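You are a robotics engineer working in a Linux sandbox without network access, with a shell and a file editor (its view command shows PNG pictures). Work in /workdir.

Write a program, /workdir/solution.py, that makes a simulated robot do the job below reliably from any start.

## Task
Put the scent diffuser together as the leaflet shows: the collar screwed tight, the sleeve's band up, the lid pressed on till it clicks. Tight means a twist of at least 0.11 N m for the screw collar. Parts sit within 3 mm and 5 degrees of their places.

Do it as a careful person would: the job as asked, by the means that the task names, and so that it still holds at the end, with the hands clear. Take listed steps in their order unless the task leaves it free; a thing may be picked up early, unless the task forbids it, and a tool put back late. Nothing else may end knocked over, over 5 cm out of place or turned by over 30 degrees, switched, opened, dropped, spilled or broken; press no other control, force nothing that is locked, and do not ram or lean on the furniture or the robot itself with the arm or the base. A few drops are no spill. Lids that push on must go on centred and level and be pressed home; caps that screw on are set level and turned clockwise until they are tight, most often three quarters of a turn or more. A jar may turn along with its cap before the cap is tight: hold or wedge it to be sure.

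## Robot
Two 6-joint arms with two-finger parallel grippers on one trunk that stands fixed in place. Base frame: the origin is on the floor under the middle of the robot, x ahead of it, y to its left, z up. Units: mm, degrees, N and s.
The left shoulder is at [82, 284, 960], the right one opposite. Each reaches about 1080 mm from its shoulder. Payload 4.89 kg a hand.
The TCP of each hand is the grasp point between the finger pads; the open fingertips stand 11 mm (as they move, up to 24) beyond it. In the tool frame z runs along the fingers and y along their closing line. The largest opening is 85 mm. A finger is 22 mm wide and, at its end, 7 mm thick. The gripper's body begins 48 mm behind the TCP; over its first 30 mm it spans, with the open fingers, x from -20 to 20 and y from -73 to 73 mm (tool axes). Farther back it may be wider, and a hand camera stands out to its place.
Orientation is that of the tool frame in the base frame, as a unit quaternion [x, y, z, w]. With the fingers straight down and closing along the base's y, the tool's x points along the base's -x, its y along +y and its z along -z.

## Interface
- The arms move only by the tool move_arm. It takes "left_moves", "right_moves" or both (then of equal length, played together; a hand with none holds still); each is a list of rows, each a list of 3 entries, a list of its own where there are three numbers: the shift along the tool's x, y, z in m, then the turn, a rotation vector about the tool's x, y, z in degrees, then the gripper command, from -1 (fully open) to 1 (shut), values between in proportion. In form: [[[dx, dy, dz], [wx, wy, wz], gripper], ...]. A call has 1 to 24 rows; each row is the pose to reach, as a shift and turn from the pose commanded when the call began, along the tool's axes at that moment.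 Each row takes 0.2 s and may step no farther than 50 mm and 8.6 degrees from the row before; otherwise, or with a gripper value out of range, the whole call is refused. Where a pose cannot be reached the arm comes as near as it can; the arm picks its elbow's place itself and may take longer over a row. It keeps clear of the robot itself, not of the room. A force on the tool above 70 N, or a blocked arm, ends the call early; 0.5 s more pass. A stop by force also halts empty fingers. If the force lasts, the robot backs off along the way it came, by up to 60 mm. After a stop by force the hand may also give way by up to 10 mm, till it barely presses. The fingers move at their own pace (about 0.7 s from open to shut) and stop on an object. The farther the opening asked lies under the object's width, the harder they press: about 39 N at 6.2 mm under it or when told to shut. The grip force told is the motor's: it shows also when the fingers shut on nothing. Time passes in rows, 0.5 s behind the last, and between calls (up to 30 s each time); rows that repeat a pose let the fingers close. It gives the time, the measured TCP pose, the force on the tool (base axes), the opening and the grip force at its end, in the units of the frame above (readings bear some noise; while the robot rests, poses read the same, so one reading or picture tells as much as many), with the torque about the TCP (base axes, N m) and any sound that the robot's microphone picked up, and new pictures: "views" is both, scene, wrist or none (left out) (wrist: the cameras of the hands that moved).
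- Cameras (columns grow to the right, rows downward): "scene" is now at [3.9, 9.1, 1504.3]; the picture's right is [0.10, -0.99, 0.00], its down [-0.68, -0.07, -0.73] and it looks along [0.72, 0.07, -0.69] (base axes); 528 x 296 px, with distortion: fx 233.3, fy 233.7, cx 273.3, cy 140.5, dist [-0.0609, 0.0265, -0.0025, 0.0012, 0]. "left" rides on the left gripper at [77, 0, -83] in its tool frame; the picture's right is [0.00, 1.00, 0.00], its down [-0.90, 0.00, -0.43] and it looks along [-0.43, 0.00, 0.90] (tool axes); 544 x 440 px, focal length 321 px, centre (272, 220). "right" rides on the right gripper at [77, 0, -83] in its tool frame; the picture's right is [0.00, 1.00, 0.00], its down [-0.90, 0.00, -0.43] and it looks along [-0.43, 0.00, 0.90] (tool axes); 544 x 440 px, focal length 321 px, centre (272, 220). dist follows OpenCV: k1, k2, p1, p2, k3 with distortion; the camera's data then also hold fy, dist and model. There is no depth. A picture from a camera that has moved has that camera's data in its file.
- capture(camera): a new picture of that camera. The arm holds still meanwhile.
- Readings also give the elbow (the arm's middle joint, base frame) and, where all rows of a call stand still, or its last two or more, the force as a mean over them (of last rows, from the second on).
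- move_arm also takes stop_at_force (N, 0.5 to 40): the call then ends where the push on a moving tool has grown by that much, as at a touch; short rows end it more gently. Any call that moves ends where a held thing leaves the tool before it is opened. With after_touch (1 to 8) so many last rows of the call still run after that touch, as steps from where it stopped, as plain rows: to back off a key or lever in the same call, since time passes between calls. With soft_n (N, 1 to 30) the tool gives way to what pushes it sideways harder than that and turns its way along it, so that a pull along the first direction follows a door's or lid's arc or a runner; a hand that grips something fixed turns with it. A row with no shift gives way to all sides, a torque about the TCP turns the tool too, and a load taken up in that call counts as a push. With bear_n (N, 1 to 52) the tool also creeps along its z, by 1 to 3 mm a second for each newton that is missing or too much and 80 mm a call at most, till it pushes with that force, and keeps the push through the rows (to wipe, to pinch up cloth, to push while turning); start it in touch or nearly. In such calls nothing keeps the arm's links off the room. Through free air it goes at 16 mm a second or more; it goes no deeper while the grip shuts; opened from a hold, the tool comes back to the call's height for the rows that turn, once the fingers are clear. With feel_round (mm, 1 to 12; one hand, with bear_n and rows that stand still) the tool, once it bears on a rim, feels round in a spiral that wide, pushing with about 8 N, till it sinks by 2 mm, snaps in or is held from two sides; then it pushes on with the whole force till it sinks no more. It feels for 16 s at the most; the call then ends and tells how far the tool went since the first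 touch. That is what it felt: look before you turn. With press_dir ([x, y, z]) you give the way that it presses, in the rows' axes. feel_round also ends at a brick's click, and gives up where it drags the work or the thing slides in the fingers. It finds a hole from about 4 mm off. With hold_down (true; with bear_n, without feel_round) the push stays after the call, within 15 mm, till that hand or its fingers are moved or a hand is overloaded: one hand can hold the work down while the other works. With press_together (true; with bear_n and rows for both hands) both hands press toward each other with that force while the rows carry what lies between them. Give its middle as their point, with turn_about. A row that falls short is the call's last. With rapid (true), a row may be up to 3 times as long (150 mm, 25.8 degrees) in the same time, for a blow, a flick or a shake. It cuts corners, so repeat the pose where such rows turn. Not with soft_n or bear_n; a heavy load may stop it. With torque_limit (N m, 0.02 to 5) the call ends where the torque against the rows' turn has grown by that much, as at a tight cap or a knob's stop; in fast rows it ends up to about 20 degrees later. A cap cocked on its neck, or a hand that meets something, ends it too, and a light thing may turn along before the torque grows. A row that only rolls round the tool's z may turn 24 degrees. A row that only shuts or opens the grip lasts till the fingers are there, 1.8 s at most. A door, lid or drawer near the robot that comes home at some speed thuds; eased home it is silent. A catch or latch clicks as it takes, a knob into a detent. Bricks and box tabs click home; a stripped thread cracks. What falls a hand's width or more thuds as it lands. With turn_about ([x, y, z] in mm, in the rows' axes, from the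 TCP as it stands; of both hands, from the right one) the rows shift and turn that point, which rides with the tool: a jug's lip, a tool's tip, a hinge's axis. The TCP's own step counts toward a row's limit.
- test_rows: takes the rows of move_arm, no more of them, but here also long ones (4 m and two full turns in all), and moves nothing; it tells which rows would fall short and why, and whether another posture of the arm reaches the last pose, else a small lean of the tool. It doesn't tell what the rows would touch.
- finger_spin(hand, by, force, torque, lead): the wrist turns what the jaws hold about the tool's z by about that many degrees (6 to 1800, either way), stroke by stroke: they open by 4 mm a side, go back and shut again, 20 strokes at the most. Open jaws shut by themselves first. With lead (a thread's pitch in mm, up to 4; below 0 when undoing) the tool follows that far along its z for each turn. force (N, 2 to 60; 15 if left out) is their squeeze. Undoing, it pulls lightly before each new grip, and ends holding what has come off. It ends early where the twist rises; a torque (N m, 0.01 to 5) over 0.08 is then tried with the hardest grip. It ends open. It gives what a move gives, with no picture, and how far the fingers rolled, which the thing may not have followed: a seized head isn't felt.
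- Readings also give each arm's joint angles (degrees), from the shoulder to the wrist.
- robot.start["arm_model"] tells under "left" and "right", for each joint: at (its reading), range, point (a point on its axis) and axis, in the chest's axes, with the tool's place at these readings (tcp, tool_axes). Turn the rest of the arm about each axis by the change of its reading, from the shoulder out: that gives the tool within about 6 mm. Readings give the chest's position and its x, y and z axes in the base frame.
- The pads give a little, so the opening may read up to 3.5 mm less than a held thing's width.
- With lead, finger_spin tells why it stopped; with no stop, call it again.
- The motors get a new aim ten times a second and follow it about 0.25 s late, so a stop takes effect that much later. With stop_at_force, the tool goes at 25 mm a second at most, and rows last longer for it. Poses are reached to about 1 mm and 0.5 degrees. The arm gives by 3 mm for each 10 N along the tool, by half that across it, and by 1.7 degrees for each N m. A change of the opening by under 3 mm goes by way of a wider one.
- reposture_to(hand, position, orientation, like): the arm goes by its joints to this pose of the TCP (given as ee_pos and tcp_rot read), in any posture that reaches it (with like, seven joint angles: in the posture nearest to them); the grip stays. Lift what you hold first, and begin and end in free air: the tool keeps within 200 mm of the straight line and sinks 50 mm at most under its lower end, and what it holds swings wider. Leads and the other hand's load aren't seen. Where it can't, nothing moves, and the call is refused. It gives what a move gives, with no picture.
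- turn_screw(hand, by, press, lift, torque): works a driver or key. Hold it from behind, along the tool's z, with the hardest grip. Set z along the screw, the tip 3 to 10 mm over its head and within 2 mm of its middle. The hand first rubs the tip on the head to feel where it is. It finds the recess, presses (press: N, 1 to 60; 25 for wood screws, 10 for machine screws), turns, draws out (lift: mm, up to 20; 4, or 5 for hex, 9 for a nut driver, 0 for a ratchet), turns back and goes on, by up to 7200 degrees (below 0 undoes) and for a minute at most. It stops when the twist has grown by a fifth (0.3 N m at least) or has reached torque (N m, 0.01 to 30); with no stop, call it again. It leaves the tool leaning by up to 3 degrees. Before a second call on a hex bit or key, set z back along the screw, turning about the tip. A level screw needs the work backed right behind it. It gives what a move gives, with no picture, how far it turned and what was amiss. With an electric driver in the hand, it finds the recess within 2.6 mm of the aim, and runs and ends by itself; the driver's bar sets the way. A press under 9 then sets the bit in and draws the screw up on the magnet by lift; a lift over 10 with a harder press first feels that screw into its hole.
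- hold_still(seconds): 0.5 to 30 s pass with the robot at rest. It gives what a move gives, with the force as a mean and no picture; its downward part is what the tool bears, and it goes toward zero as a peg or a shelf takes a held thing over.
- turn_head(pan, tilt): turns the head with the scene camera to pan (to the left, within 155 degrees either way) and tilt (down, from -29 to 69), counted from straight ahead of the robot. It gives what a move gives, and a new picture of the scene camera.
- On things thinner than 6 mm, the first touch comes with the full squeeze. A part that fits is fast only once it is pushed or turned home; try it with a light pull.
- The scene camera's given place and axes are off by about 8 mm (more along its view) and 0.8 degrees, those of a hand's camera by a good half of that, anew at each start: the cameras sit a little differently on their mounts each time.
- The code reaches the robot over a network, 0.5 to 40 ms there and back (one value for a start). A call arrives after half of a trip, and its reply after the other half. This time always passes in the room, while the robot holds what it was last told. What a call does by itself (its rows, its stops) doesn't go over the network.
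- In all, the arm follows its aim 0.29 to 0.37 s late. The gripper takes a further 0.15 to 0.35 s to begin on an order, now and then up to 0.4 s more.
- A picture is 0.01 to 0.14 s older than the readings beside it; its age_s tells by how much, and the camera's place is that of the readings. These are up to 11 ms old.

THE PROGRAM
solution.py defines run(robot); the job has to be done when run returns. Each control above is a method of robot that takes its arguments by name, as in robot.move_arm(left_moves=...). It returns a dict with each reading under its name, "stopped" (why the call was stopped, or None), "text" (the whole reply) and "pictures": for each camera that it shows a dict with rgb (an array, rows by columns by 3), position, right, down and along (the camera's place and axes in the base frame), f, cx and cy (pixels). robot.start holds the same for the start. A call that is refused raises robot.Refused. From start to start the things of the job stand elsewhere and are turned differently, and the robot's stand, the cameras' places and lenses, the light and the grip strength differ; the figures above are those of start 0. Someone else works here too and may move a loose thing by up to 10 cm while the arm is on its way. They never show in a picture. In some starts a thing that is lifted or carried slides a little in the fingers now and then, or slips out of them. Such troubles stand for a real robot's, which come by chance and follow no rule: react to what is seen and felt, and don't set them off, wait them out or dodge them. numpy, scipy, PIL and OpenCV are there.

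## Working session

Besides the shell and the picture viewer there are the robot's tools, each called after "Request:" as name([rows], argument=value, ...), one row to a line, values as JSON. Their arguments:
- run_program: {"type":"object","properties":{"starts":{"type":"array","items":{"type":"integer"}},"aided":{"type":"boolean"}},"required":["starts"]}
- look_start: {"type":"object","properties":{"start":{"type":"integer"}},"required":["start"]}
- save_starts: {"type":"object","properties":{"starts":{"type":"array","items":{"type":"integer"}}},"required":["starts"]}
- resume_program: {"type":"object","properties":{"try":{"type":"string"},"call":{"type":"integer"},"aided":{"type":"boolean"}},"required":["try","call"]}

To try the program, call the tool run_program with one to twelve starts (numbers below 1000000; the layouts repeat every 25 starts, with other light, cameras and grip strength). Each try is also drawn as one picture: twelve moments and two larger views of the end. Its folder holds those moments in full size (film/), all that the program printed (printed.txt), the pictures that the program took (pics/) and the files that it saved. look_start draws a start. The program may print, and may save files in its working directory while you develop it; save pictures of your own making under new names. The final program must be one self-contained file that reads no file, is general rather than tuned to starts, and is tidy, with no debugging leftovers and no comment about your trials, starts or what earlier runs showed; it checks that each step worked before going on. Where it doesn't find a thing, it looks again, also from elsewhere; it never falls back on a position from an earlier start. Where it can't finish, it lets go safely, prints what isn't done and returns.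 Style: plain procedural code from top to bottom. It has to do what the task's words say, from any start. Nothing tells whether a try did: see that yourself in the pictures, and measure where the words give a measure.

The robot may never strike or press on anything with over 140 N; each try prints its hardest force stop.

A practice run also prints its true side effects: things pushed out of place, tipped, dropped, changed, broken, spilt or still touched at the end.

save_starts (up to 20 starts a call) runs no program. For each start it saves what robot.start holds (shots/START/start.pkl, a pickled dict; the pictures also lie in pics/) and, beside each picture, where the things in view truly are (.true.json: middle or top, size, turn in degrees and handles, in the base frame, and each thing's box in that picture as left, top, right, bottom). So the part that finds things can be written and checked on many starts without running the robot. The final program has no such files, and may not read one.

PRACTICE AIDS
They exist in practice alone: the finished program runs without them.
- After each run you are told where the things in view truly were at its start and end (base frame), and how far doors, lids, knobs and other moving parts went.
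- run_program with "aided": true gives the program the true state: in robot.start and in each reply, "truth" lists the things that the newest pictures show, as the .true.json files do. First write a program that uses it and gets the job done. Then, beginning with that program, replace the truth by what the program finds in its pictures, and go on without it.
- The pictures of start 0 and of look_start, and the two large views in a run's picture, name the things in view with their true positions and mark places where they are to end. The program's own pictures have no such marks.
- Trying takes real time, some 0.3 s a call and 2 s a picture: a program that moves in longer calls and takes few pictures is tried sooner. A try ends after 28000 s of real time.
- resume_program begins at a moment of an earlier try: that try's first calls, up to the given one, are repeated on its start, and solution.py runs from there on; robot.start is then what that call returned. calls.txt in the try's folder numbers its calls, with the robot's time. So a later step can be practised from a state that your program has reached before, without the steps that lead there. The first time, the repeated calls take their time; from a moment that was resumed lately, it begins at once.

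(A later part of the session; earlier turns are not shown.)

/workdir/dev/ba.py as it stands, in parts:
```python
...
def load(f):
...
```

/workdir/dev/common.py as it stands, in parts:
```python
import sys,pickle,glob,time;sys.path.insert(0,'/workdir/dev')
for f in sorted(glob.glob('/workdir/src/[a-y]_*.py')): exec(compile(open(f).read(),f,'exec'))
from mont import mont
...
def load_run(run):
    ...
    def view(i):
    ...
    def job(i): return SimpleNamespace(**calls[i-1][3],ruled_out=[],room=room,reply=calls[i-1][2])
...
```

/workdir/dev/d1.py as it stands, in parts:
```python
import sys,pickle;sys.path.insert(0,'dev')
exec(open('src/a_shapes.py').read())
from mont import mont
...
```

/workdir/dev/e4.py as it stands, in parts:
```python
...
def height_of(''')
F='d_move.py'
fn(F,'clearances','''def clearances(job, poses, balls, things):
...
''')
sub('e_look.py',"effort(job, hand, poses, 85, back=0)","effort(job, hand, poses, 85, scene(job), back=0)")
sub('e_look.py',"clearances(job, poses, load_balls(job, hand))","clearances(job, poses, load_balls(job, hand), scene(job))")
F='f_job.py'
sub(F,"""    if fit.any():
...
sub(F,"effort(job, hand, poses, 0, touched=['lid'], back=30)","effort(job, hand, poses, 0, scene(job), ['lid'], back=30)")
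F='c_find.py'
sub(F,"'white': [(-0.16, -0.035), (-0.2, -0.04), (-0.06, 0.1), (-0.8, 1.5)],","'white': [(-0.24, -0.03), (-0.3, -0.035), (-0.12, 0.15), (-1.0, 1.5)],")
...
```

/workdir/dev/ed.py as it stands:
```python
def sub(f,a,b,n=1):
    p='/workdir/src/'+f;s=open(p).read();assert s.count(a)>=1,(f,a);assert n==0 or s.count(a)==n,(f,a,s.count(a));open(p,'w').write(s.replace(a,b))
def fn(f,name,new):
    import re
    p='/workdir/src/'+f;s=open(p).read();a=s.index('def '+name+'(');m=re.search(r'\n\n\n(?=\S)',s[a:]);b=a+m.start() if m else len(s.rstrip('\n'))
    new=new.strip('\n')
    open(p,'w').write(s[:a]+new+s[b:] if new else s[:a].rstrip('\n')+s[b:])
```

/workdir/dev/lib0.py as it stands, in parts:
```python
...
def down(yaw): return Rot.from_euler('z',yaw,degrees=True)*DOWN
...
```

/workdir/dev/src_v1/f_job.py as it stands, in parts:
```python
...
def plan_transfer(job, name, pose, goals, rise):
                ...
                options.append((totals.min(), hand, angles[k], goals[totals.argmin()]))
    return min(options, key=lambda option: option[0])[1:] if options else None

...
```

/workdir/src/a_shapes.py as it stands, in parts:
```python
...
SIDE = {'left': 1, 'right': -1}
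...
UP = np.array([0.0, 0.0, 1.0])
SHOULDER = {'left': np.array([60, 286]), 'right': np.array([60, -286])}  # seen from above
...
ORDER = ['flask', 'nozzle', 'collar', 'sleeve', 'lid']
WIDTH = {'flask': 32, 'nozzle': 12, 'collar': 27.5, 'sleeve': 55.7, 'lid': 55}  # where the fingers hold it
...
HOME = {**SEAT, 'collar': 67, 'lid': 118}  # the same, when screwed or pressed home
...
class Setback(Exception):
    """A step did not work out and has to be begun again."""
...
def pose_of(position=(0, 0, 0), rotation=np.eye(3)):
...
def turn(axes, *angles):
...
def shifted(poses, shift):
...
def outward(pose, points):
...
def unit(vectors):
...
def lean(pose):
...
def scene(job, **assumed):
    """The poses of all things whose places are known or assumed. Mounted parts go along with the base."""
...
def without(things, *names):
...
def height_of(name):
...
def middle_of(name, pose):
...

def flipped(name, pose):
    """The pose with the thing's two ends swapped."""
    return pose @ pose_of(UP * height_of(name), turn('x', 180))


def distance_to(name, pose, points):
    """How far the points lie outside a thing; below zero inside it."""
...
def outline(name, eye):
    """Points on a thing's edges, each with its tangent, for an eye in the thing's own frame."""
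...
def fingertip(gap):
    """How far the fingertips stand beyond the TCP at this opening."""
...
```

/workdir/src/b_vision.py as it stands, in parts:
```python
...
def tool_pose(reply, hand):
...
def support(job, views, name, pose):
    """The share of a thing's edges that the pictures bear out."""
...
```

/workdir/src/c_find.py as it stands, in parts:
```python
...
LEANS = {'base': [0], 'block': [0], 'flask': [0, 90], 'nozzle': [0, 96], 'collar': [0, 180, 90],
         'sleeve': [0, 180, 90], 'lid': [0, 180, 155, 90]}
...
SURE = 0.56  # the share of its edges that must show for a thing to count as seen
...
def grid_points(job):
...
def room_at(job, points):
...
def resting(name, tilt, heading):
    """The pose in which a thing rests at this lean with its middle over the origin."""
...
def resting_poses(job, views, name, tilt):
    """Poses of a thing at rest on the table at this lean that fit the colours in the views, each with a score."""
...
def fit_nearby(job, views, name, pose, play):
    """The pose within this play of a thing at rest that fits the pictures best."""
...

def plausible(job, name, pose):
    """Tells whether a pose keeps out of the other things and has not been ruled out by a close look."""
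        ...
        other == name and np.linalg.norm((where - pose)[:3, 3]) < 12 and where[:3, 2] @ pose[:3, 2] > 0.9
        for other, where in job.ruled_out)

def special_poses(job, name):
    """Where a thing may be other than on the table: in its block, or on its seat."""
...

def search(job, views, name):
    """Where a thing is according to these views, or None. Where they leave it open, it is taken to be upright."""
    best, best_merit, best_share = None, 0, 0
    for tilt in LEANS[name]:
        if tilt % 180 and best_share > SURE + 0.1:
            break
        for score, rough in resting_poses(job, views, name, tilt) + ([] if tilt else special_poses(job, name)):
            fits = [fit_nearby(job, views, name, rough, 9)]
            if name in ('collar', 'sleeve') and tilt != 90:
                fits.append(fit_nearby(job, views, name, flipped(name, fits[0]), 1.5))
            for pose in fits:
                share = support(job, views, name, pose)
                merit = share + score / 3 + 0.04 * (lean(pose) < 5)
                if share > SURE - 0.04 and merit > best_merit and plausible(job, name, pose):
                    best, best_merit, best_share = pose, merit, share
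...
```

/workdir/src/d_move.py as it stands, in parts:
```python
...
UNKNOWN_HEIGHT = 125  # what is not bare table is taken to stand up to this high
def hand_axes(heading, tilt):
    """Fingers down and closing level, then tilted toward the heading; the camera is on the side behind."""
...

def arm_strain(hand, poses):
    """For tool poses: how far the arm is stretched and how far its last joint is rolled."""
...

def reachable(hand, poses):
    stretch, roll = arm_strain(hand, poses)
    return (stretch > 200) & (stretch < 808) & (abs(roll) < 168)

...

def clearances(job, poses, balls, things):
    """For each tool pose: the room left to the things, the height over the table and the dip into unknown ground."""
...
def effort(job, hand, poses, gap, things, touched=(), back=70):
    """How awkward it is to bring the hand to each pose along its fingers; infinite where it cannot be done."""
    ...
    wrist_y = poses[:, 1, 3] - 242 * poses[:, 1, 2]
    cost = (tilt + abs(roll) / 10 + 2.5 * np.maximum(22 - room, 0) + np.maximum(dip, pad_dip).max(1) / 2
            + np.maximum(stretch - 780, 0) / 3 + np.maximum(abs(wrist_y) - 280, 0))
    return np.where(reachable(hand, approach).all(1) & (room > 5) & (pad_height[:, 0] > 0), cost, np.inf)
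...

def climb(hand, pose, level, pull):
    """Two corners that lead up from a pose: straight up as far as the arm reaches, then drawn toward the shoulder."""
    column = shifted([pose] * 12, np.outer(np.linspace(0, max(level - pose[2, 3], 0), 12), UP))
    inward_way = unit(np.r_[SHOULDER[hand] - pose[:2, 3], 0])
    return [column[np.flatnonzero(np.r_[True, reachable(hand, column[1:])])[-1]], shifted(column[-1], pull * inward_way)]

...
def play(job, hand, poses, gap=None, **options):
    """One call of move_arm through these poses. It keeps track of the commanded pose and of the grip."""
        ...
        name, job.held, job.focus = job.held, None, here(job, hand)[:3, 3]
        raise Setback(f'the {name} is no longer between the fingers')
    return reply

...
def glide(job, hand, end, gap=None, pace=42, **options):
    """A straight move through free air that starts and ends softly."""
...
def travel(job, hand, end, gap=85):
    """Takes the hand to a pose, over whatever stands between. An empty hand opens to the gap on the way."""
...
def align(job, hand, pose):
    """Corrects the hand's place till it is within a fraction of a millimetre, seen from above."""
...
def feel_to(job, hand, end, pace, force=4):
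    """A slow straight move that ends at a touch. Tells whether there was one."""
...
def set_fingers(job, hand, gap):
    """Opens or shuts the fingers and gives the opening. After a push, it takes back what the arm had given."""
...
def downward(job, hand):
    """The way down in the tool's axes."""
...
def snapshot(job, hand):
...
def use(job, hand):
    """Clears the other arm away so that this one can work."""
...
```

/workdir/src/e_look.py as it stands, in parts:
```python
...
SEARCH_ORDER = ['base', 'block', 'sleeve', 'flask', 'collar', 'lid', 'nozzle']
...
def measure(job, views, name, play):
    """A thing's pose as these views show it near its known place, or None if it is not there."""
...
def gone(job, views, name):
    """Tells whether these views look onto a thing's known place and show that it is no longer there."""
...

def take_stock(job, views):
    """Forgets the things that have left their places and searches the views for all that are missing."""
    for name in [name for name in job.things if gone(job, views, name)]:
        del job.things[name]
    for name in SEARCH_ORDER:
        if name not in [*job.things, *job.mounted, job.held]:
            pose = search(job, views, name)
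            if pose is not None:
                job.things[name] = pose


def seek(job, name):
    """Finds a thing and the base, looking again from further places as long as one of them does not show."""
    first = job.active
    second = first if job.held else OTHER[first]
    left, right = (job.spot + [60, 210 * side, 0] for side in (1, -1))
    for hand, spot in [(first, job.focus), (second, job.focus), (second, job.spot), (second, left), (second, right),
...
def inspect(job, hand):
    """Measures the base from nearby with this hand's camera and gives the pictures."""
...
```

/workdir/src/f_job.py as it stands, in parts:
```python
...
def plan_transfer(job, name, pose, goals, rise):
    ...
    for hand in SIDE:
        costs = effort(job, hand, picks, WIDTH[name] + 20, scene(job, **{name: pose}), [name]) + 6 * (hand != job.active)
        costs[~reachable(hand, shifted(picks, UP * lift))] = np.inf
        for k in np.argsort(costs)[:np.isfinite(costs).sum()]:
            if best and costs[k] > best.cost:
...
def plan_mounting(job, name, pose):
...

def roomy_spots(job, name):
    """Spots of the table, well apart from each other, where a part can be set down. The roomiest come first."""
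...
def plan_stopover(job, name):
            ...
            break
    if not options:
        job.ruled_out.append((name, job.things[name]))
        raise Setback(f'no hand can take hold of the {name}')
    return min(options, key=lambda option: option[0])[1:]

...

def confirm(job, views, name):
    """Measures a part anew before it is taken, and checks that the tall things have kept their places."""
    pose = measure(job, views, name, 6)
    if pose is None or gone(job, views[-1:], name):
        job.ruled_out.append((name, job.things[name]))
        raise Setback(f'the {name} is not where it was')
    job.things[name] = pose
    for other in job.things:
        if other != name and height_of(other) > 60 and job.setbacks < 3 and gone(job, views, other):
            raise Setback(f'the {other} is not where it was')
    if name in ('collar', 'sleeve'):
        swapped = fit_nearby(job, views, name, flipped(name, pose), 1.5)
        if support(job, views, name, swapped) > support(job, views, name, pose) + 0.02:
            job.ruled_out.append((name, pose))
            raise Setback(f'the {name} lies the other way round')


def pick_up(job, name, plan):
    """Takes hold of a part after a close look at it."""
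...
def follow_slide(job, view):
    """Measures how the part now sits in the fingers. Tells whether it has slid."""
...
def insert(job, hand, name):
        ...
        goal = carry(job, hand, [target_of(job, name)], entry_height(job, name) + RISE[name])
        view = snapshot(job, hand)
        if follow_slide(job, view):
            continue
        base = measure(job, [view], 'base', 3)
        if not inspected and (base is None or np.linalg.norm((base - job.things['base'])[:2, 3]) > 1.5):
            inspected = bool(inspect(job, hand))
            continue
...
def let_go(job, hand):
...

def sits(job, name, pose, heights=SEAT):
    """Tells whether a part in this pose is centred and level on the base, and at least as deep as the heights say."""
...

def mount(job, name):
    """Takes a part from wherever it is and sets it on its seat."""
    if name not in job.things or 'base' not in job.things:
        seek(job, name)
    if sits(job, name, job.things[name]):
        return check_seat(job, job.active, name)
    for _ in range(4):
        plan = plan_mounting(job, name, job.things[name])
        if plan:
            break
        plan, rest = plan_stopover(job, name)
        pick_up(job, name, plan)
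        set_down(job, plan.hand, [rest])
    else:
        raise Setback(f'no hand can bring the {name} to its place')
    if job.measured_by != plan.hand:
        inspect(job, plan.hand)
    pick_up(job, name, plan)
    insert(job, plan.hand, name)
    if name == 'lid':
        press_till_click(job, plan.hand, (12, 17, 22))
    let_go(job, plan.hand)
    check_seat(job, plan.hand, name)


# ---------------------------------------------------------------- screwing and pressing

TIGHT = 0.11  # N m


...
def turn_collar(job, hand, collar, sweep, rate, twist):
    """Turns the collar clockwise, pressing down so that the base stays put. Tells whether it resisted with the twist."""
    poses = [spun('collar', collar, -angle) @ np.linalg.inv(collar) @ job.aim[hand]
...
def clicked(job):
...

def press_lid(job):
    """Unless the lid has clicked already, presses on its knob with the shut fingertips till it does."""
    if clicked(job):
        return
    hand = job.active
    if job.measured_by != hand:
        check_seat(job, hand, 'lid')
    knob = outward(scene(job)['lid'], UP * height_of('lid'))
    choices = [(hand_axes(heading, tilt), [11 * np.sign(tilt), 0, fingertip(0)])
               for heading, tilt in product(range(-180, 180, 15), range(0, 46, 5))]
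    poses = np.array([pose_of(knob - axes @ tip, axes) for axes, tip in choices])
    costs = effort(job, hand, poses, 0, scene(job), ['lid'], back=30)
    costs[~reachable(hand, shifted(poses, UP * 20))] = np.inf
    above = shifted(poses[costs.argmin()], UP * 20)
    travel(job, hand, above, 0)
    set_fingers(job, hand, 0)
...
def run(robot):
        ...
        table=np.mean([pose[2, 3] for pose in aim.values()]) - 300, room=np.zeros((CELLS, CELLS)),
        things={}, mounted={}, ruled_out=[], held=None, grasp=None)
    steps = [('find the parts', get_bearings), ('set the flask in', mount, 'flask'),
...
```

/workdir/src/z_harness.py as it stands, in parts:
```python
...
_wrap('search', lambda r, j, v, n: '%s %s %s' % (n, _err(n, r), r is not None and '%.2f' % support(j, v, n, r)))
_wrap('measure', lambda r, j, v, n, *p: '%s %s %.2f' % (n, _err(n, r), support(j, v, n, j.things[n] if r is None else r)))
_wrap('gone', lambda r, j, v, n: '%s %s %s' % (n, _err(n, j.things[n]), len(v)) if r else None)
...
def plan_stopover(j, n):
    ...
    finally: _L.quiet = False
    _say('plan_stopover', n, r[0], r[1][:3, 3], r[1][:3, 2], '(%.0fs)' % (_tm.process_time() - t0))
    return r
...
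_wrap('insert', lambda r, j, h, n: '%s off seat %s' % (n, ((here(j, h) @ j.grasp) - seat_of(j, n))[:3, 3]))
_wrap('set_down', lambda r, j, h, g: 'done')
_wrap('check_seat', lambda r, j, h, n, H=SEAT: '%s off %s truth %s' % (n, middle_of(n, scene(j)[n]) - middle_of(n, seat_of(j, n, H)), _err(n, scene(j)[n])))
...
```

View /workdir/dev/o.png

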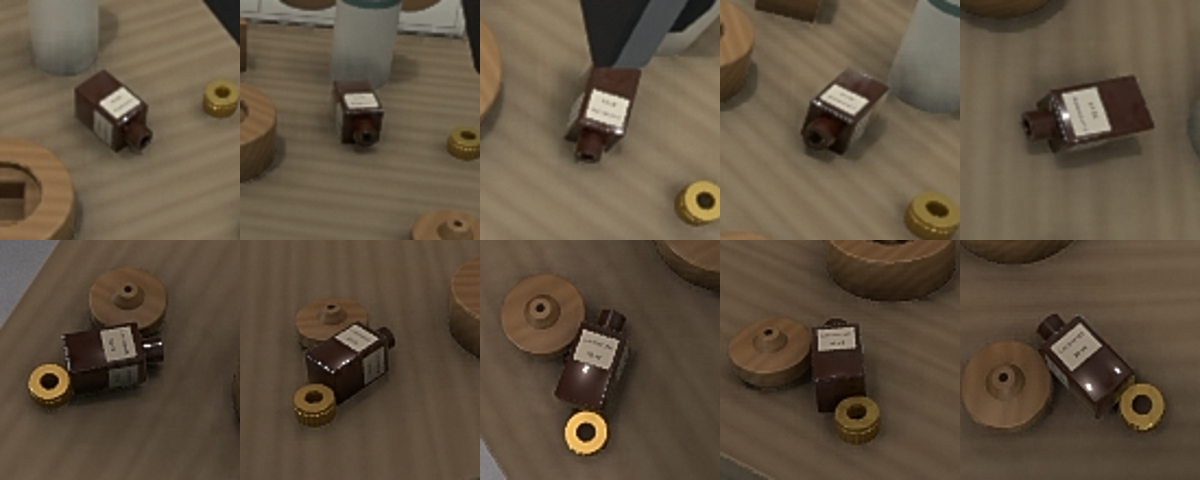

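```bash
cd /workdir && cat > dev/tmp.py <<'EOF'
exec(open('dev/common.py').read())
st=pickle.load(open(glob.glob('shots/0/start.pkl')[0],'rb'));M=st['arm_model']
print(M['left'].keys() if isinstance(M['left'],dict) else M['left'])
print(M['left'])
EOF
python3 dev/tmp.py | cut -c1-1800
```

```text
dict_keys(['at', 'range', 'point', 'axis', 'slides', 'tcp', 'tool_axes'])
{'at': [-9.24, 6.51, 0.0, 95.89, 102.4, 90.0, -9.24], 'range': [[-170.0, 170.0], [-95.0, 112.0], [0.0, 0.0], [2.0, 164.0], [-66.0, 273.0], [-170.0, 170.0], [-175.0, 175.0]], 'point': [[60.0, 420.0, 0.0], [82.2, 283.8, 0.0], [82.2, 283.8, 0.0], [108.7, 420.8, 422.3], [486.6, 482.3, 338.1], [507.0, 356.9, 338.1], [605.7, 373.0, 238.1]], 'axis': [[0.0, 0.0, -1.0], [-0.1605, 0.987, 0.0], [0.0, 0.0, 0.0], [-0.1605, 0.987, 0.0], [0.1605, -0.987, 0.0], [0.987, 0.1605, 0.0], [0.0, 0.0001, 1.0]], 'slides': [False, False, False, False, False, False, False], 'tcp': [605.7, 373.0, 96.1], 'tool_axes': [[-1.0, 0.0, 0.0], [0.0, 1.0, -0.0001], [0.0, -0.0001, -1.0]]}
```

```bash
cd /workdir && cat > dev/fk.py <<'EOF'
_M=pickle.load(open('/workdir/shots/0/start.pkl','rb'))['arm_model']
def fk(h,q):
    m=_M[h];T=np.eye(4);out=[]
    for k in range(7):
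        p=np.array(m['point'][k]);a=np.array(m['axis'][k]);out.append(outward(T,p)+[0,0,960])
        T=T@pose_of(p)@pose_of(rotation=Rotation.from_rotvec(a*(q[k]-m['at'][k]),degrees=True).as_matrix())@pose_of(-p)
    return np.array(out+[outward(T,m['tcp'])+[0,0,960]])
EOF
cat > dev/tmp.py <<'EOF'
exec(open('dev/common.py').read());exec(open('dev/fk.py').read())
for run in ('024_start56','024_start55'):
    R=load_run(run);last=None
    for i,(n,k,r,st) in enumerate(R.calls,1):
        h='left' if 'left_moves' in k else 'right';P=fk(h,r[h+'_joint angles']);T=tool_pose(r,h)
        if min(P[4,2],P[5,2])<925 and (last is None or np.linalg.norm(P[5]-last)>30) or 'blocked' in str(r['stopped']):
            last=P[5];print(run[-2:],i,h[0],'P4',P[4].round(),'P5',P[5].round(),'W',(T[:3,3]-242*T[:3,2]).round(),'tcp',T[:3,3].round(),'B' if 'blocked' in str(r['stopped']) else '')
EOF
python3 dev/tmp.py; cat runs/024_start56/printed.txt | tail -3; ls runs/024_start56
```

```text
56 83 l P4 [639. 162. 848.] P5 [589.  45. 848.] W [628.  28. 938.] tcp [844. 104. 859.] 
56 86 l P4 [640. 163. 811.] P5 [590.  46. 811.] W [628.  29. 902.] tcp [844. 105. 824.] 
56 92 l P4 [640. 163. 818.] P5 [590.  46. 818.] W [627.  29. 909.] tcp [844. 105. 833.] B
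56 94 l P4 [642. 162. 806.] P5 [592.  45. 806.] W [627.  29. 898.] tcp [845. 105. 825.] B
56 98 l P4 [639. 162. 839.] P5 [589.  45. 839.] W [628.  29. 930.] tcp [844. 105. 852.] 
56 106 l P4 [640. 161. 806.] P5 [590.  45. 806.] W [628.  28. 897.] tcp [844. 105. 820.] B
56 107 l P4 [644. 161. 805.] P5 [594.  44. 805.] W [629.  27. 899.] tcp [847. 104. 826.] B
56 108 l P4 [646. 160. 806.] P5 [595.  43. 806.] W [630.  28. 899.] tcp [849. 103. 828.] B
56 111 l P4 [640. 161. 840.] P5 [589.  45. 840.] W [628.  28. 930.] tcp [844. 104. 852.] 
56 119 l P4 [640. 162. 818.] P5 [590.  46. 818.] W [628.  29. 910.] tcp [845. 105. 833.] B
56 121 l P4 [643. 161. 806.] P5 [592.  45. 806.] W [628.  29. 898.] tcp [846. 105. 825.] B
56 122 l P4 [642. 162. 844.] P5 [592.  45. 844.] W [629.  30. 936.] tcp [846. 106. 862.] 
56 176 r P4 [627. -62. 899.] P5 [560.  47. 899.] W [637.  94. 942.] tcp [786.   9. 771.] 
56 188 r P4 [681. -98. 908.] P5 [624.  15. 908.] W [687.  47. 978.] tcp [848. 106. 807.] 
55 135 r P4 [ 629. -376.  917.] P5 [ 621. -249.  917.] W [ 693. -243.  985.] tcp [ 856. -241.  806.] B
55 158 r P4 [ 630. -376.  917.] P5 [ 622. -249.  917.] W [ 694. -243.  985.] tcp [ 857. -240.  806.] B
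55 183 r P4 [ 647. -377.  916.] P5 [ 639. -250.  916.] W [ 720. -244.  975.] tcp [ 859. -241.  778.] B
55 209 r P4 [ 648. -378.  916.] P5 [ 640. -251.  916.] W [ 720. -246.  976.] tcp [ 860. -244.  778.] B
55 241 r P4 [ 604. -171.  924.] P5 [553. -55. 924.] W [ 599.  -35. 1011.] tcp [ 810. -103.  915.] 
55 248 r P4 [ 604. -171.  894.] P5 [553. -55. 894.] W [598. -35. 981.] tcp [ 810. -103.  886.] 
55 254 r P4 [ 605. -172.  858.] P5 [554. -56. 859.] W [600. -36. 945.] tcp [ 811. -102.  848.] 
55 257 r P4 [ 552. -150.  877.] P5 [492. -38. 877.] W [539. -14. 963.] tcp [750. -83. 868.] 
267 Setback: the collar is no longer between the fingers
386 Setback: the sleeve is no longer between the fingers
461 The diffuser is put together.
calls.pkl
calls.txt
film
film.png
log.txt
pics
printed.txt
solution.py
```

```bash
cd /workdir && cp -r src dev/src_v2 && cat > dev/tmp.py <<'EOF'
import sys,re;sys.path.insert(0,'/workdir/dev')
from ed import *
# ---- arm links
fn('d_move.py','arm_strain','''
def posture(hand, poses):
    """For tool poses: how far the arm is stretched, how far its last joint is rolled and where its forearm ends."""
    x, z = poses[..., :3, 0], poses[..., :3, 2]
    root = np.array([60, 420 * SIDE[hand], 960])
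    wrist = poses[..., :3, 3] - 242 * z - root
    radius = np.hypot(wrist[..., 0], wrist[..., 1])
    pan = np.arctan2(wrist[..., 1], wrist[..., 0]) + SIDE[hand] * np.arcsin(np.minimum(134 / radius, 1))
    ahead = np.stack([np.cos(pan), np.sin(pan), 0 * pan], -1)
    across = np.cross(UP, ahead)
    link = unit(np.cross(z, across))
    end = wrist - 100 * link
    return SimpleNamespace(stretch=np.hypot((end * ahead).sum(-1), end[..., 2]),
                           roll=np.degrees(np.arctan2((x * np.cross(z, link)).sum(-1), -(x * link).sum(-1))),
                           joints=np.stack([root + end + SIDE[hand] * way * across for way in (0, 64, 127)], -2))
''')
fn('d_move.py','reachable','')
fn('d_move.py','clearances','''
def clearances(job, points, radii, things):
    """For groups of balls: the room left to the things, the height over the table and the dip into unknown ground."""
    over_table = points[..., 2] - radii - job.table
    room = np.full(over_table.shape, np.inf)
    for name, pose in things.items():
        room = np.minimum(room, distance_to(name, pose, points) - radii)
    dip = np.maximum(UNKNOWN_HEIGHT - over_table, 0) * (room_at(job, points) < radii + 4)
    return room.min(-1), over_table.min(-1), dip.max(-1)


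def hand_clearances(job, poses, balls, things):
    points = np.einsum('...ij,kj->...ki', poses[..., :3, :3], balls[:, :3]) + poses[..., None, :3, 3]
    return clearances(job, points, balls[:, 3], things)


def reachable(job, hand, poses):
    """Tells for each tool pose whether the arm gets there with its forearm clear of everything."""
    arm = posture(hand, poses)
    room, height, dip = clearances(job, arm.joints, 68, scene(job))
    return (arm.stretch > 200) & (arm.stretch < 808) & (abs(arm.roll) < 168) & (room > 0) & (height > 15) & (dip == 0)
''')
for f in ('d_move.py','e_look.py','f_job.py'):
    p='/workdir/src/'+f;s=open(p).read()
    s=s.replace('reachable(hand,','reachable(job, hand,')
    s=re.sub(r'= clearances\(job, (approach|poses),',r'= hand_clearances(job, \1,',s)
    s=re.sub(r'arm_strain\((hand, [^()]*?)\)\[1\]',r'posture(\1).roll',s)
    s=s.replace('climb(hand,','climb(job, hand,')
    open(p,'w').write(s)
sub('d_move.py',"""    stretch, roll = arm_strain(hand, poses)
    tilt""","""    arm = posture(hand, poses)
    tilt""")
sub('d_move.py',"""    cost = (tilt + abs(roll) / 10 + 2.5 * np.maximum(22 - room, 0) + np.maximum(dip, pad_dip).max(1) / 2
            + np.maximum(stretch - 780, 0) / 3""","""    cost = (tilt + abs(arm.roll) / 10 + 2.5 * np.maximum(22 - room, 0) + np.maximum(dip, pad_dip).max(1) / 2
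            + np.maximum(arm.stretch - 780, 0) / 3""")
# ---- grip changes
sub('d_move.py',"""        raise Setback(f'the {name} is no longer between the fingers')
    return reply""","""        raise Setback(f'the {name} is no longer between the fingers')
    return reply""")
sub('f_job.py',"""        view = snapshot(job, hand)
        if follow_slide(job, view):
            continue
""","""        view = snapshot(job, hand)
        if abs(view.gap - WIDTH[name]) > 3:
            raise Setback(f'the {name} has slipped and hangs askew')
        if follow_slide(job, view):
            continue
""")
# ---- search
fn('a_shapes.py','flipped','''
def flipped(name, pose):
    """The pose with the two ends of the thing's body swapped."""
    return pose @ pose_of(UP * BODY[name], turn('x', 180))
''')
sub('a_shapes.py',"LABEL = ","BODY = {'flask': 51, 'collar': 15, 'sleeve': 95}  # the length of those bodies that look much alike either way round\nLABEL = ")
fn('c_find.py','plausible','''
def rated(job, views, name, pose, score):
    """A pose with its colour score, the share of its edges that show and its merit from both.

    The share is cut where the pose lies within another thing or has failed a close look before."""
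    points = outward(pose, outline(name, UP)[:, :3])
    clashes = sum((distance_to(other, where, points) < -4).mean() > 0.1
                  for other, where in without(job.things, name).items())
    doubts = sum(other == name and np.linalg.norm((where - pose)[:3, 3]) < 12 and where[:3, 2] @ pose[:3, 2] > 0.9
                 for other, where in job.doubted)
    share = support(job, views, name, pose) - clashes - 0.07 * doubts
    return SimpleNamespace(pose=pose, score=score, share=share, merit=share + score / 3 + 0.04 * (lean(pose) < 5))
''')
fn('c_find.py','search','''
def search(job, views, name):
    """Where a thing is according to these views, or None."""
    fits = []
    for tilt in LEANS[name]:
        if tilt % 180 and any(fit.share > SURE + 0.1 for fit in fits):
            break
        for score, pose in resting_poses(job, views, name, tilt) + ([] if tilt else special_poses(job, name)):
            fits.append(rated(job, views, name, fit_nearby(job, views, name, pose, 9), score))
    for fit in sorted(fits, key=lambda fit: -fit.merit)[:3 * (name in BODY)]:
        fits.append(rated(job, views, name, fit_nearby(job, views, name, flipped(name, fit.pose), 3), fit.score))
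    fits = [fit for fit in fits if fit.share > SURE - 0.04]
    return max(fits, key=lambda fit: fit.merit).pose if fits else None
''')
fn('e_look.py','take_stock','''
def take_stock(job, views):
    """Follows the things that have shifted, forgets those that have left and searches for all that are missing."""
    for name in list(job.things):
        pose = measure(job, views, name, 9)
        if pose is not None:
            job.things[name] = pose
        elif gone(job, views, name):
            del job.things[name]
    for name in SEARCH_ORDER:
        if name not in [*job.things, *job.mounted, job.held]:
            pose = search(job, views, name)
            if pose is not None:
                job.things[name] = pose
    job.measured_by = None
''')
fn('f_job.py','confirm','''
def confirm(job, views, name):
    """Measures a part anew before it is taken, and checks that the tall things have kept their places."""
    pose = measure(job, views, name, 6)
    if pose is None:
        job.doubted.append((name, job.things[name]))
        raise Setback(f'the {name} is not where it was')
    job.things[name] = pose
    for other in job.things:
        if (other == name or height_of(other) > 60) and job.setbacks < 3 and gone(job, views[-1:], other):
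            raise Setback(f'the {other} is not where it was')
    if name in BODY:
        swapped = fit_nearby(job, views, name, flipped(name, pose), 1.5)
        if support(job, views, name, swapped) > support(job, views, name, pose) + 0.02:
            job.doubted.append((name, pose))
            raise Setback(f'the {name} lies the other way round')
''')
sub('f_job.py',"""    if not options:
        job.ruled_out.append((name, job.things[name]))
        raise Setback(f'no hand can take hold of the {name}')
    return min(options, key=lambda option: option[0])[1:]""","""    return min(options, key=lambda option: option[0])[1:] if options else None""")
sub('f_job.py',"ruled_out","doubted",0)
sub('f_job.py',"""def sits(job""",'''def touch_top(job, hand, name):
    """Sets the shut fingertips down on top of a part."""
    pose = scene(job)[name]
    top = np.r_[middle_of(name, pose)[:2], outward(pose, outline(name, UP)[:, :3])[:, 2].max()]
    choices = [(hand_axes(heading, tilt), [11 * np.sign(tilt), 0, fingertip(0)])
               for heading, tilt in product(range(-180, 180, 15), range(0, 46, 5))]
    poses = np.array([pose_of(top - axes @ tip, axes) for axes, tip in choices])
    costs = effort(job, hand, poses, 0, scene(job), [name], back=30)
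    costs[~reachable(job, hand, shifted(poses, UP * 20))] = np.inf
    if np.isinf(costs).all():
        raise Setback(f'the hand cannot get at the {name}')
    above = shifted(poses[costs.argmin()], UP * 20)
    travel(job, hand, above, 0)
    set_fingers(job, hand, 0)
    align(job, hand, above)
    if not feel_to(job, hand, shifted(above, UP * -30), 1.5, force=3):
        raise Setback(f'the fingers did not meet the {name}')


def drag_clear(job, name):
    """Draws a part that leaves the fingers no room away from its neighbours, with the fingertips on top of it."""
    pose = job.things[name]
    points = outward(pose, outline(name, UP)[:, :3])
    ways = [turn('z', angle)[:, 0] for angle in range(0, 360, 15)]
    way = max(ways, key=lambda way: sum(room_around(job, name, points + way * far).min() for far in (10, 25, 40)))
    hand = min(SIDE, key=lambda hand: np.linalg.norm(pose[:2, 3] - SHOULDER[hand]))
    use(job, hand)
    touch_top(job, hand, name)
    play(job, hand, [shifted(job.aim[hand], way * far) for far in np.r_[0, 0:41:2]], bear_n=4,
         press_dir=downward(job, hand))
    glide(job, hand, shifted(job.aim[hand], UP * 40), pace=10)
    job.focus = job.things.pop(name)[:3, 3]


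def sits(job''')
fn('f_job.py','roomy_spots','''
def room_around(job, name, points):
    """How far the points lie from the edge of the bare table and from all things but this one."""
    others = without(scene(job), name)
    return np.min([room_at(job, points)] + [distance_to(other, pose, points) for other, pose in others.items()], 0)


def roomy_spots(job, name):
    """Spots of the table, well apart from each other, where a part can be set down. The roomiest come first."""
    points = np.insert(grid_points(job)[::3, ::3].reshape(-1, 2), 2, job.table + 10, axis=1)
    room = room_around(job, name, points)
    merit = np.minimum(room, 110) - np.hypot(points[:, 0] - 620, points[:, 1]) / 10
    merit[room < height_of(name) / 2 + 25] = -np.inf
    spots = []
    while len(spots) < 6 and np.isfinite(merit).any():
        spots.append(points[merit.argmax()] - UP * 10)
        merit[np.linalg.norm(points - spots[-1], axis=1) < 50] = -np.inf
    return spots
''')
fn('f_job.py','mount','''
def mount(job, name):
    """Takes a part from wherever it is and sets it on its seat."""
    for _ in range(5):
        if name not in job.things or 'base' not in job.things:
            seek(job, name)
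        if sits(job, name, job.things[name]):
            return check_seat(job, job.active, name)
        plan = plan_mounting(job, name, job.things[name])
        if plan:
            break
        stopover = plan_stopover(job, name)
        if stopover:
            plan, rest = stopover
            pick_up(job, name, plan)
            set_down(job, plan.hand, [rest])
        else:
            drag_clear(job, name)
    else:
        raise Setback(f'no hand can bring the {name} to its place')
    if job.measured_by != plan.hand:
        inspect(job, plan.hand)
    pick_up(job, name, plan)
    insert(job, plan.hand, name)
    if name == 'lid':
        press_till_click(job, plan.hand, (12, 17, 22))
    let_go(job, plan.hand)
    check_seat(job, plan.hand, name)
''')
fn('f_job.py','press_lid','''
def press_lid(job):
    """Unless the lid has clicked already, presses on its knob with the shut fingertips till it does."""
    if clicked(job):
        return
    hand = job.active
    if job.measured_by != hand:
        check_seat(job, hand, 'lid')
    touch_top(job, hand, 'lid')
    press_till_click(job, hand, (24, 32, 42))
    glide(job, hand, shifted(job.aim[hand], UP * 40), pace=15)
    if not clicked(job):
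        raise Setback('the lid has not clicked')
    check_seat(job, hand, 'lid', HOME)
''')
sub('z_harness.py',"r[0], r[1][:3, 3], r[1][:3, 2],","r and (r[0].hand, round(r[0].cost), round(r[0].heading), r[0].tilt, r[1][:3, 3], r[1][:3, 2]),")
sub('z_harness.py',"_wrap('set_down'","_wrap('drag_clear', lambda r, j, n: n)\n_wrap('set_down'")
sub('z_harness.py',"_wrap('measure', lambda r, j, v, n, *p: '%s %s %.2f' % (n, _err(n, r), support(j, v, n, j.things[n] if r is None else r)))","_wrap('measure', lambda r, j, v, n, p: None if p == 9 else '%s %s %.2f' % (n, _err(n, r), support(j, v, n, j.things[n] if r is None else r)))")
EOF
python3 dev/tmp.py; sed -i 's/ruled_out=\[\]/doubted=[]/' dev/common.py; grep -n "arm_strain\|ruled_out\|plausible" src/*.py; awk 'length>120 {print FILENAME": "FNR": "length}' src/[a-y]*.py; sh dev/build.sh
```

```text
src/d_move.py: 114: 126
src/f_job.py: 51: 121
src/f_job.py: 358: 121
1525 solution.py
```

```bash
cd /workdir && cat > dev/tmp.py <<'EOF'
import sys,re;sys.path.insert(0,'/workdir/dev')
from ed import *
sub('f_job.py',"""        if (other == name or height_of(other) > 60) and job.setbacks < 3 and gone(job, views[-1:], other):
            raise""","""        watched = views[-1:] if other == name else views if height_of(other) > 60 else []
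        if job.setbacks < 3 and gone(job, watched, other):
            raise""")
sub('d_move.py',"""    inward_way = unit(np.r_[SHOULDER[hand] - pose[:2, 3], 0])
    return [column[np.flatnonzero(np.r_[True, reachable(job, hand, column[1:])])[-1]], shifted(column[-1], pull * inward_way)]""","""    highest = np.flatnonzero(np.r_[True, reachable(job, hand, column[1:])])[-1]
    return [column[highest], shifted(column[-1], pull * unit(np.r_[SHOULDER[hand] - pose[:2, 3], 0]))]""")
sub('f_job.py',"""        costs = effort(job, hand, picks, WIDTH[name] + 20, scene(job, **{name: pose}), [name]) + 6 * (hand != job.active)
""","""        costs = effort(job, hand, picks, WIDTH[name] + 20, scene(job, **{name: pose}), [name])
        costs += 6 * (hand != job.active)
""")
sub('f_job.py','"""Turns the collar clockwise, pressing down so that the base stays put. Tells whether it resisted with the twist."""','"""Turns the collar clockwise, pressing down so that the base stays put. Tells whether it stood the twist."""')
EOF
python3 dev/tmp.py; cat > dev/t_plan.py <<'EOF'
exec(open('dev/common.py').read())
def states():
    seen=set()
    for run in sorted(glob.glob('runs/0[1-9][0-9]_start*'),reverse=True):
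        S=int(run.split('start')[1])%25
        if S in seen or not os.path.exists(run+'/calls.pkl') or run[5:8] in ('017','019','020','021','022'): continue
        try: calls,room=pickle.load(open(run+'/calls.pkl','rb'))
        except Exception: continue
        st=[c for c in calls if c[3] and len(c[3]['level'])==2 and len(c[3]['things'])==7]
        if not st: continue
        seen.add(S);c=st[0]
        yield S,SimpleNamespace(**c[3],room=room,doubted=[],reply=c[2],setbacks=0)
if __name__=='__main__' and sys.argv[1]=='normal':
  for S,job in sorted(states(),key=lambda x:x[0]):
    out=[]
    for n in ORDER:
        p=plan_mounting(job,n,job.things[n]);out.append('%s:%s'%(n[:2],p and '%s %3.0f t%d'%(p.hand[0],p.cost,p.tilt)))
        job.things.pop(n);job.mounted[n]=pose_of(UP*HOME[n])
        if n=='collar': s=plan_strokes(job,scene(job)['collar']);out.append('%s t%d s%d'%(s[0][0],s[1],s[3]))
    print(S,' | '.join(out))
EOF
python3 dev/t_plan.py normal
```

```text
Traceback (most recent call last):
  File "/workdir/dev/t_plan.py", line 14, in <module>
    for S,job in sorted(states(),key=lambda x:x[0]):
                 ~~~~~~^^^^^^^^^^^^^^^^^^^^^^^^^^^^
  File "/workdir/dev/t_plan.py", line 9, in states
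    st=[c for c in calls if c[3] and len(c[3]['level'])==2 and len(c[3]['things'])==7]
                                         ~~~~^^^^^^^^^
KeyError: 'level'
```

```bash
cd /workdir && sed -i "s/len(c\[3\]\['level'\])==2/len(c[3].get('level',()))==2/" dev/t_plan.py && python3 dev/t_plan.py normal
```

```text
0 fl:l  39 t5 | no:l  52 t10 | co:l  52 t10 | l t8 s110 | sl:r  55 t10 | li:l  29 t10
1 fl:r  33 t0 | no:l  50 t10 | co:r  24 t0 | r t0 s180 | sl:r  83 t10 | li:r  21 t0
2 fl:r  32 t0 | no:r  65 t15 | co:l  34 t0 | l t0 s180 | sl:r  34 t0 | li:l   5 t0
3 fl:l  42 t5 | no:l  69 t20 | co:l  34 t0 | l t0 s180 | sl:l  28 t0 | li:r  53 t20
4 fl:l  27 t0 | no:l  75 t20 | co:l  16 t0 | l t0 s180 | sl:r  34 t0 | li:l   1 t0
5 fl:r  50 t0 | no:r  55 t10 | co:r  94 t10 | r t0 s180 | sl:r  39 t0 | li:r  13 t0
6 fl:l  65 t0 | no:l  83 t25 | co:l  30 t0 | l t0 s180 | sl:l  68 t20 | li:l  14 t0
7 fl:r  35 t0 | no:l  58 t10 | co:r  44 t10 | r t0 s180 | sl:r  36 t0 | li:r   8 t0
10 fl:l  41 t0 | no:r  38 t0 | co:r  33 t0 | l t0 s180 | sl:r  34 t0 | li:l  11 t5
11 fl:l  30 t0 | no:r  57 t10 | co:l  31 t0 | l t0 s180 | sl:r  34 t0 | li:r  14 t0
12 fl:l  28 t0 | no:l  42 t5 | co:l  28 t0 | l t0 s180 | sl:r  35 t0 | li:l  24 t0
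13 fl:l  30 t0 | no:r  37 t0 | co:l  17 t0 | l t0 s180 | sl:r  35 t0 | li:l  12 t0
14 fl:r  33 t0 | no:l  42 t5 | co:r  37 t0 | r t0 s180 | sl:r  73 t20 | li:r  26 t0
15 fl:r  89 t25 | no:l  35 t0 | co:l  22 t0 | l t0 s180 | sl:r  45 t5 | li:l   3 t0
16 fl:r  35 t0 | no:r  37 t0 | co:r  37 t0 | r t0 s180 | sl:r  34 t0 | li:r  18 t0
17 fl:r  34 t0 | no:l  45 t5 | co:l  29 t5 | l t0 s180 | sl:r  82 t25 | li:l   1 t0
18 fl:l  27 t0 | no:l  98 t30 | co:r  34 t5 | l t0 s180 | sl:None | li:l  27 t5
19 fl:r  39 t0 | no:r  44 t5 | co:r  30 t0 | l t0 s180 | sl:l  28 t0 | li:r  19 t0
20 fl:r  42 t0 | no:r  46 t5 | co:r  68 t20 | r t0 s180 | sl:r  49 t5 | li:r  30 t5
21 fl:l  23 t0 | no:l  39 t5 | co:None | l t0 s180 | sl:r  40 t0 | li:l   5 t0
22 fl:r  35 t0 | no:r  67 t15 | co:l  40 t0 | l t0 s180 | sl:l  27 t0 | li:r  27 t0
23 fl:r  34 t0 | no:r  36 t0 | co:l  18 t0 | l t0 s180 | sl:r  34 t0 | li:l  11 t0
24 fl:l  39 t0 | no:r  49 t5 | co:r  24 t0 | l t0 s180 | sl:l  33 t0 | li:l  14 t0
```

```bash
cd /workdir && cat >> dev/t_plan.py <<'EOF'
if __name__=='__main__' and sys.argv[1]=='lying':
  import collections
  g=np.random.default_rng(int(sys.argv[2]));C=collections.Counter();tm=0
  for S,job in sorted(states(),key=lambda x:x[0]):
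    for n in ('sleeve','collar'):
        if lean(job.things[n])>90: job.things[n]=flipped(n,job.things[n])
    for n in ORDER:
        home=job.things.pop(n)
        for tilt in [t for t in LEANS[n] if t]:
            for _ in range(100):
                a=g.uniform(0,6.28);p=shifted(resting(n,tilt,g.uniform(0,360)),[*(home[:2,3]+g.uniform(0,90)*np.array([np.cos(a),np.sin(a)])),job.table])
                pts=outward(p,outline(n,UP)[:,:3])
                if room_around(job,n,pts).min()>0.1: break
            job.things[n]=p;chain=''
            for _ in range(4):
                t0=time.time()
                pl=plan_mounting(job,n,job.things[n])
                if pl: chain+='M';break
                so=plan_stopover(job,n);tm=max(tm,time.time()-t0)
                if not so: chain+='D';break
                chain+='s';job.things[n]=so[1]
            C[n,tilt,chain]+=1
            if chain[-1]!='M': print(S,n,tilt,chain,middle_of(n,p).round(),'room %.0f'%room_around(job,n,pts).min(),flush=True)
            job.things.pop(n)
        job.mounted[n]=pose_of(UP*HOME[n])
  for k in sorted(C): print(k,C[k])
  print(tm)
EOF
time python3 dev/t_plan.py lying 0
```

```text
2 flask 90 D [ 756. -105.  756.] room 7
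3 nozzle 96 D [943. -72. 748.] room 3
4 nozzle 96 D [1007.   -3.  751.] room 18
5 nozzle 96 D [977. -55. 750.] room 3
6 nozzle 96 D [1046.   63.  749.] room 9
Still running in the background as job /tmp/bash_jobs.1000/2d08307f7692 (pid 2573).
```

```bash
cd /workdir; cat /tmp/bash_jobs.1000/2d08307f7692/stdout; cat /tmp/bash_jobs.1000/2d08307f7692/stderr; ls /tmp/bash_jobs.1000/2d08307f7692; ps aux | grep t_plan | head -3
```

```text
2 flask 90 D [ 756. -105.  756.] room 7
3 nozzle 96 D [943. -72. 748.] room 3
4 nozzle 96 D [1007.   -3.  751.] room 18
5 nozzle 96 D [977. -55. 750.] room 3
6 nozzle 96 D [1046.   63.  749.] room 9
7 nozzle 96 D [949.   0. 749.] room 32
10 lid 155 D [689. -90. 757.] room 10
10 lid 90 D [747. -13. 768.] room 13
11 nozzle 96 D [932. -96. 749.] room 2
12 flask 90 D [591. -22. 755.] room 13
pid
stderr
stdout
waiter
agent     2702  0.0  0.0   4320  2672 ?        S    15:16   0:00 grep t_plan
```

```bash
cd /workdir && kill -- -$(cat /tmp/bash_jobs.1000/2d08307f7692/pid); for d in runs/024*; do grep -A14 "INJECT" $d/log.txt | grep -E "INJECT|search .*lean|measure (nozzle|collar|lid|sleeve|flask) \[" | awk '/INJECT/{printf "\n%s %s r%s/%s c%s: ", "'${d##*t}'", $4,$6,$8,$10; f=1; next} f&&/search/{printf "%s", $0; f=0}' | sed 's/  */ /g' | cut -c1-120; done
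```

```text
51 flask r2/8 c1: 
51 nozzle r3/9 c1: 103 232 search nozzle [-0.6 -0.1 0.3] lean 0.0/0 0.79 
51 collar r6/11 c2: 187 397 search collar [-0.4 -0.9 -0.9] lean 0.0/180 0.88 
51 sleeve r3/12 c1: 339 740 search sleeve [-0.9 -0.4 0.4] lean 0.0/0 0.88 (4s)
51 lid r4/12 c1: 392 860 search lid [ 0. 0.1 -0.5] lean 0.0/0 0.74 (2s)

52 flask r2/8 c1: 
52 nozzle r2/9 c1: 299 703 search nozzle [-0.6 0.1 -0.1] lean 0.0/0 0.82 
52 collar r6/11 c1: 356 816 search collar [-1.7 0.5 0.5] lean 0.0/0 0.92 
52 sleeve r7/12 c1: 481 1087 search sleeve [-1.3 0.2 0.4] lean 0.0/0 0.92 (3s)

53 flask r3/8 c1: 74 169 search flask [ 0.6 -0.6 0.2] lean 0.0/0 yaw 1.0 0.79 
53 nozzle r5/9 c1: 
53 collar r7/11 c1: 161 332 search collar [ 0.4 -0.7 0.7] lean 0.0/0 0.88 
53 sleeve r4/12 c1: 313 648 search sleeve [ 0.3 -0.9 0.9] lean 0.0/0 0.85 (4s)
53 lid r2/12 c1: 378 783 search lid [-1.3 -0.8 -0.3] lean 0.0/0 0.75 

54 flask r3/8 c1: 71 164 search flask [ 0. -0. 0.7] lean 0.0/0 yaw 0.5 0.80 
54 nozzle r4/9 c1: 132 272 search nozzle [-0.3 0. 1.5] lean 0.0/0 0.79 
54 collar r7/11 c1: 186 375 search collar [0. 0.4 1.5] lean 0.0/0 0.91 
54 sleeve r7/12 c1: 328 656 search sleeve [-0.1 1.5 1.2] lean 0.0/0 0.91 (4s)
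54 lid r3/12 c1: 396 790 search lid [-0.4 0.8 0.8] lean 0.0/0 0.71 

55 flask r2/11 c2: 70 170 search flask [ 0.1 0.3 -0.2] lean 0.0/0 yaw 0.3 0.84 
55 nozzle r6/10 c2: 124 279 search nozzle [1.2 0.5 0.1] lean 97.5/96 0.66 (7s)
55 collar r9/16 c2: 284 638 search collar [0.4 0.5 0.1] lean 0.0/0 0.93 

56 flask r3/8 c1: 67 167 search flask [ 0.8 -0.6 0.7] lean 91.3/90 yaw 15.8 0.85 (10s)
56 nozzle r4/9 c1: 226 525 search nozzle [ 1.2 -0.7 1.5] lean 0.0/0 0.83 
56 collar r7/16 c2: 279 634 search collar [ 0.5 -1.5 1.5] lean 0.0/0 0.89 
56 sleeve r3/12 c1: 398 901 search sleeve [ 1. -0.6 1.5] lean 0.0/0 0.87 (3s)
56 lid r7/15 c2: 
```

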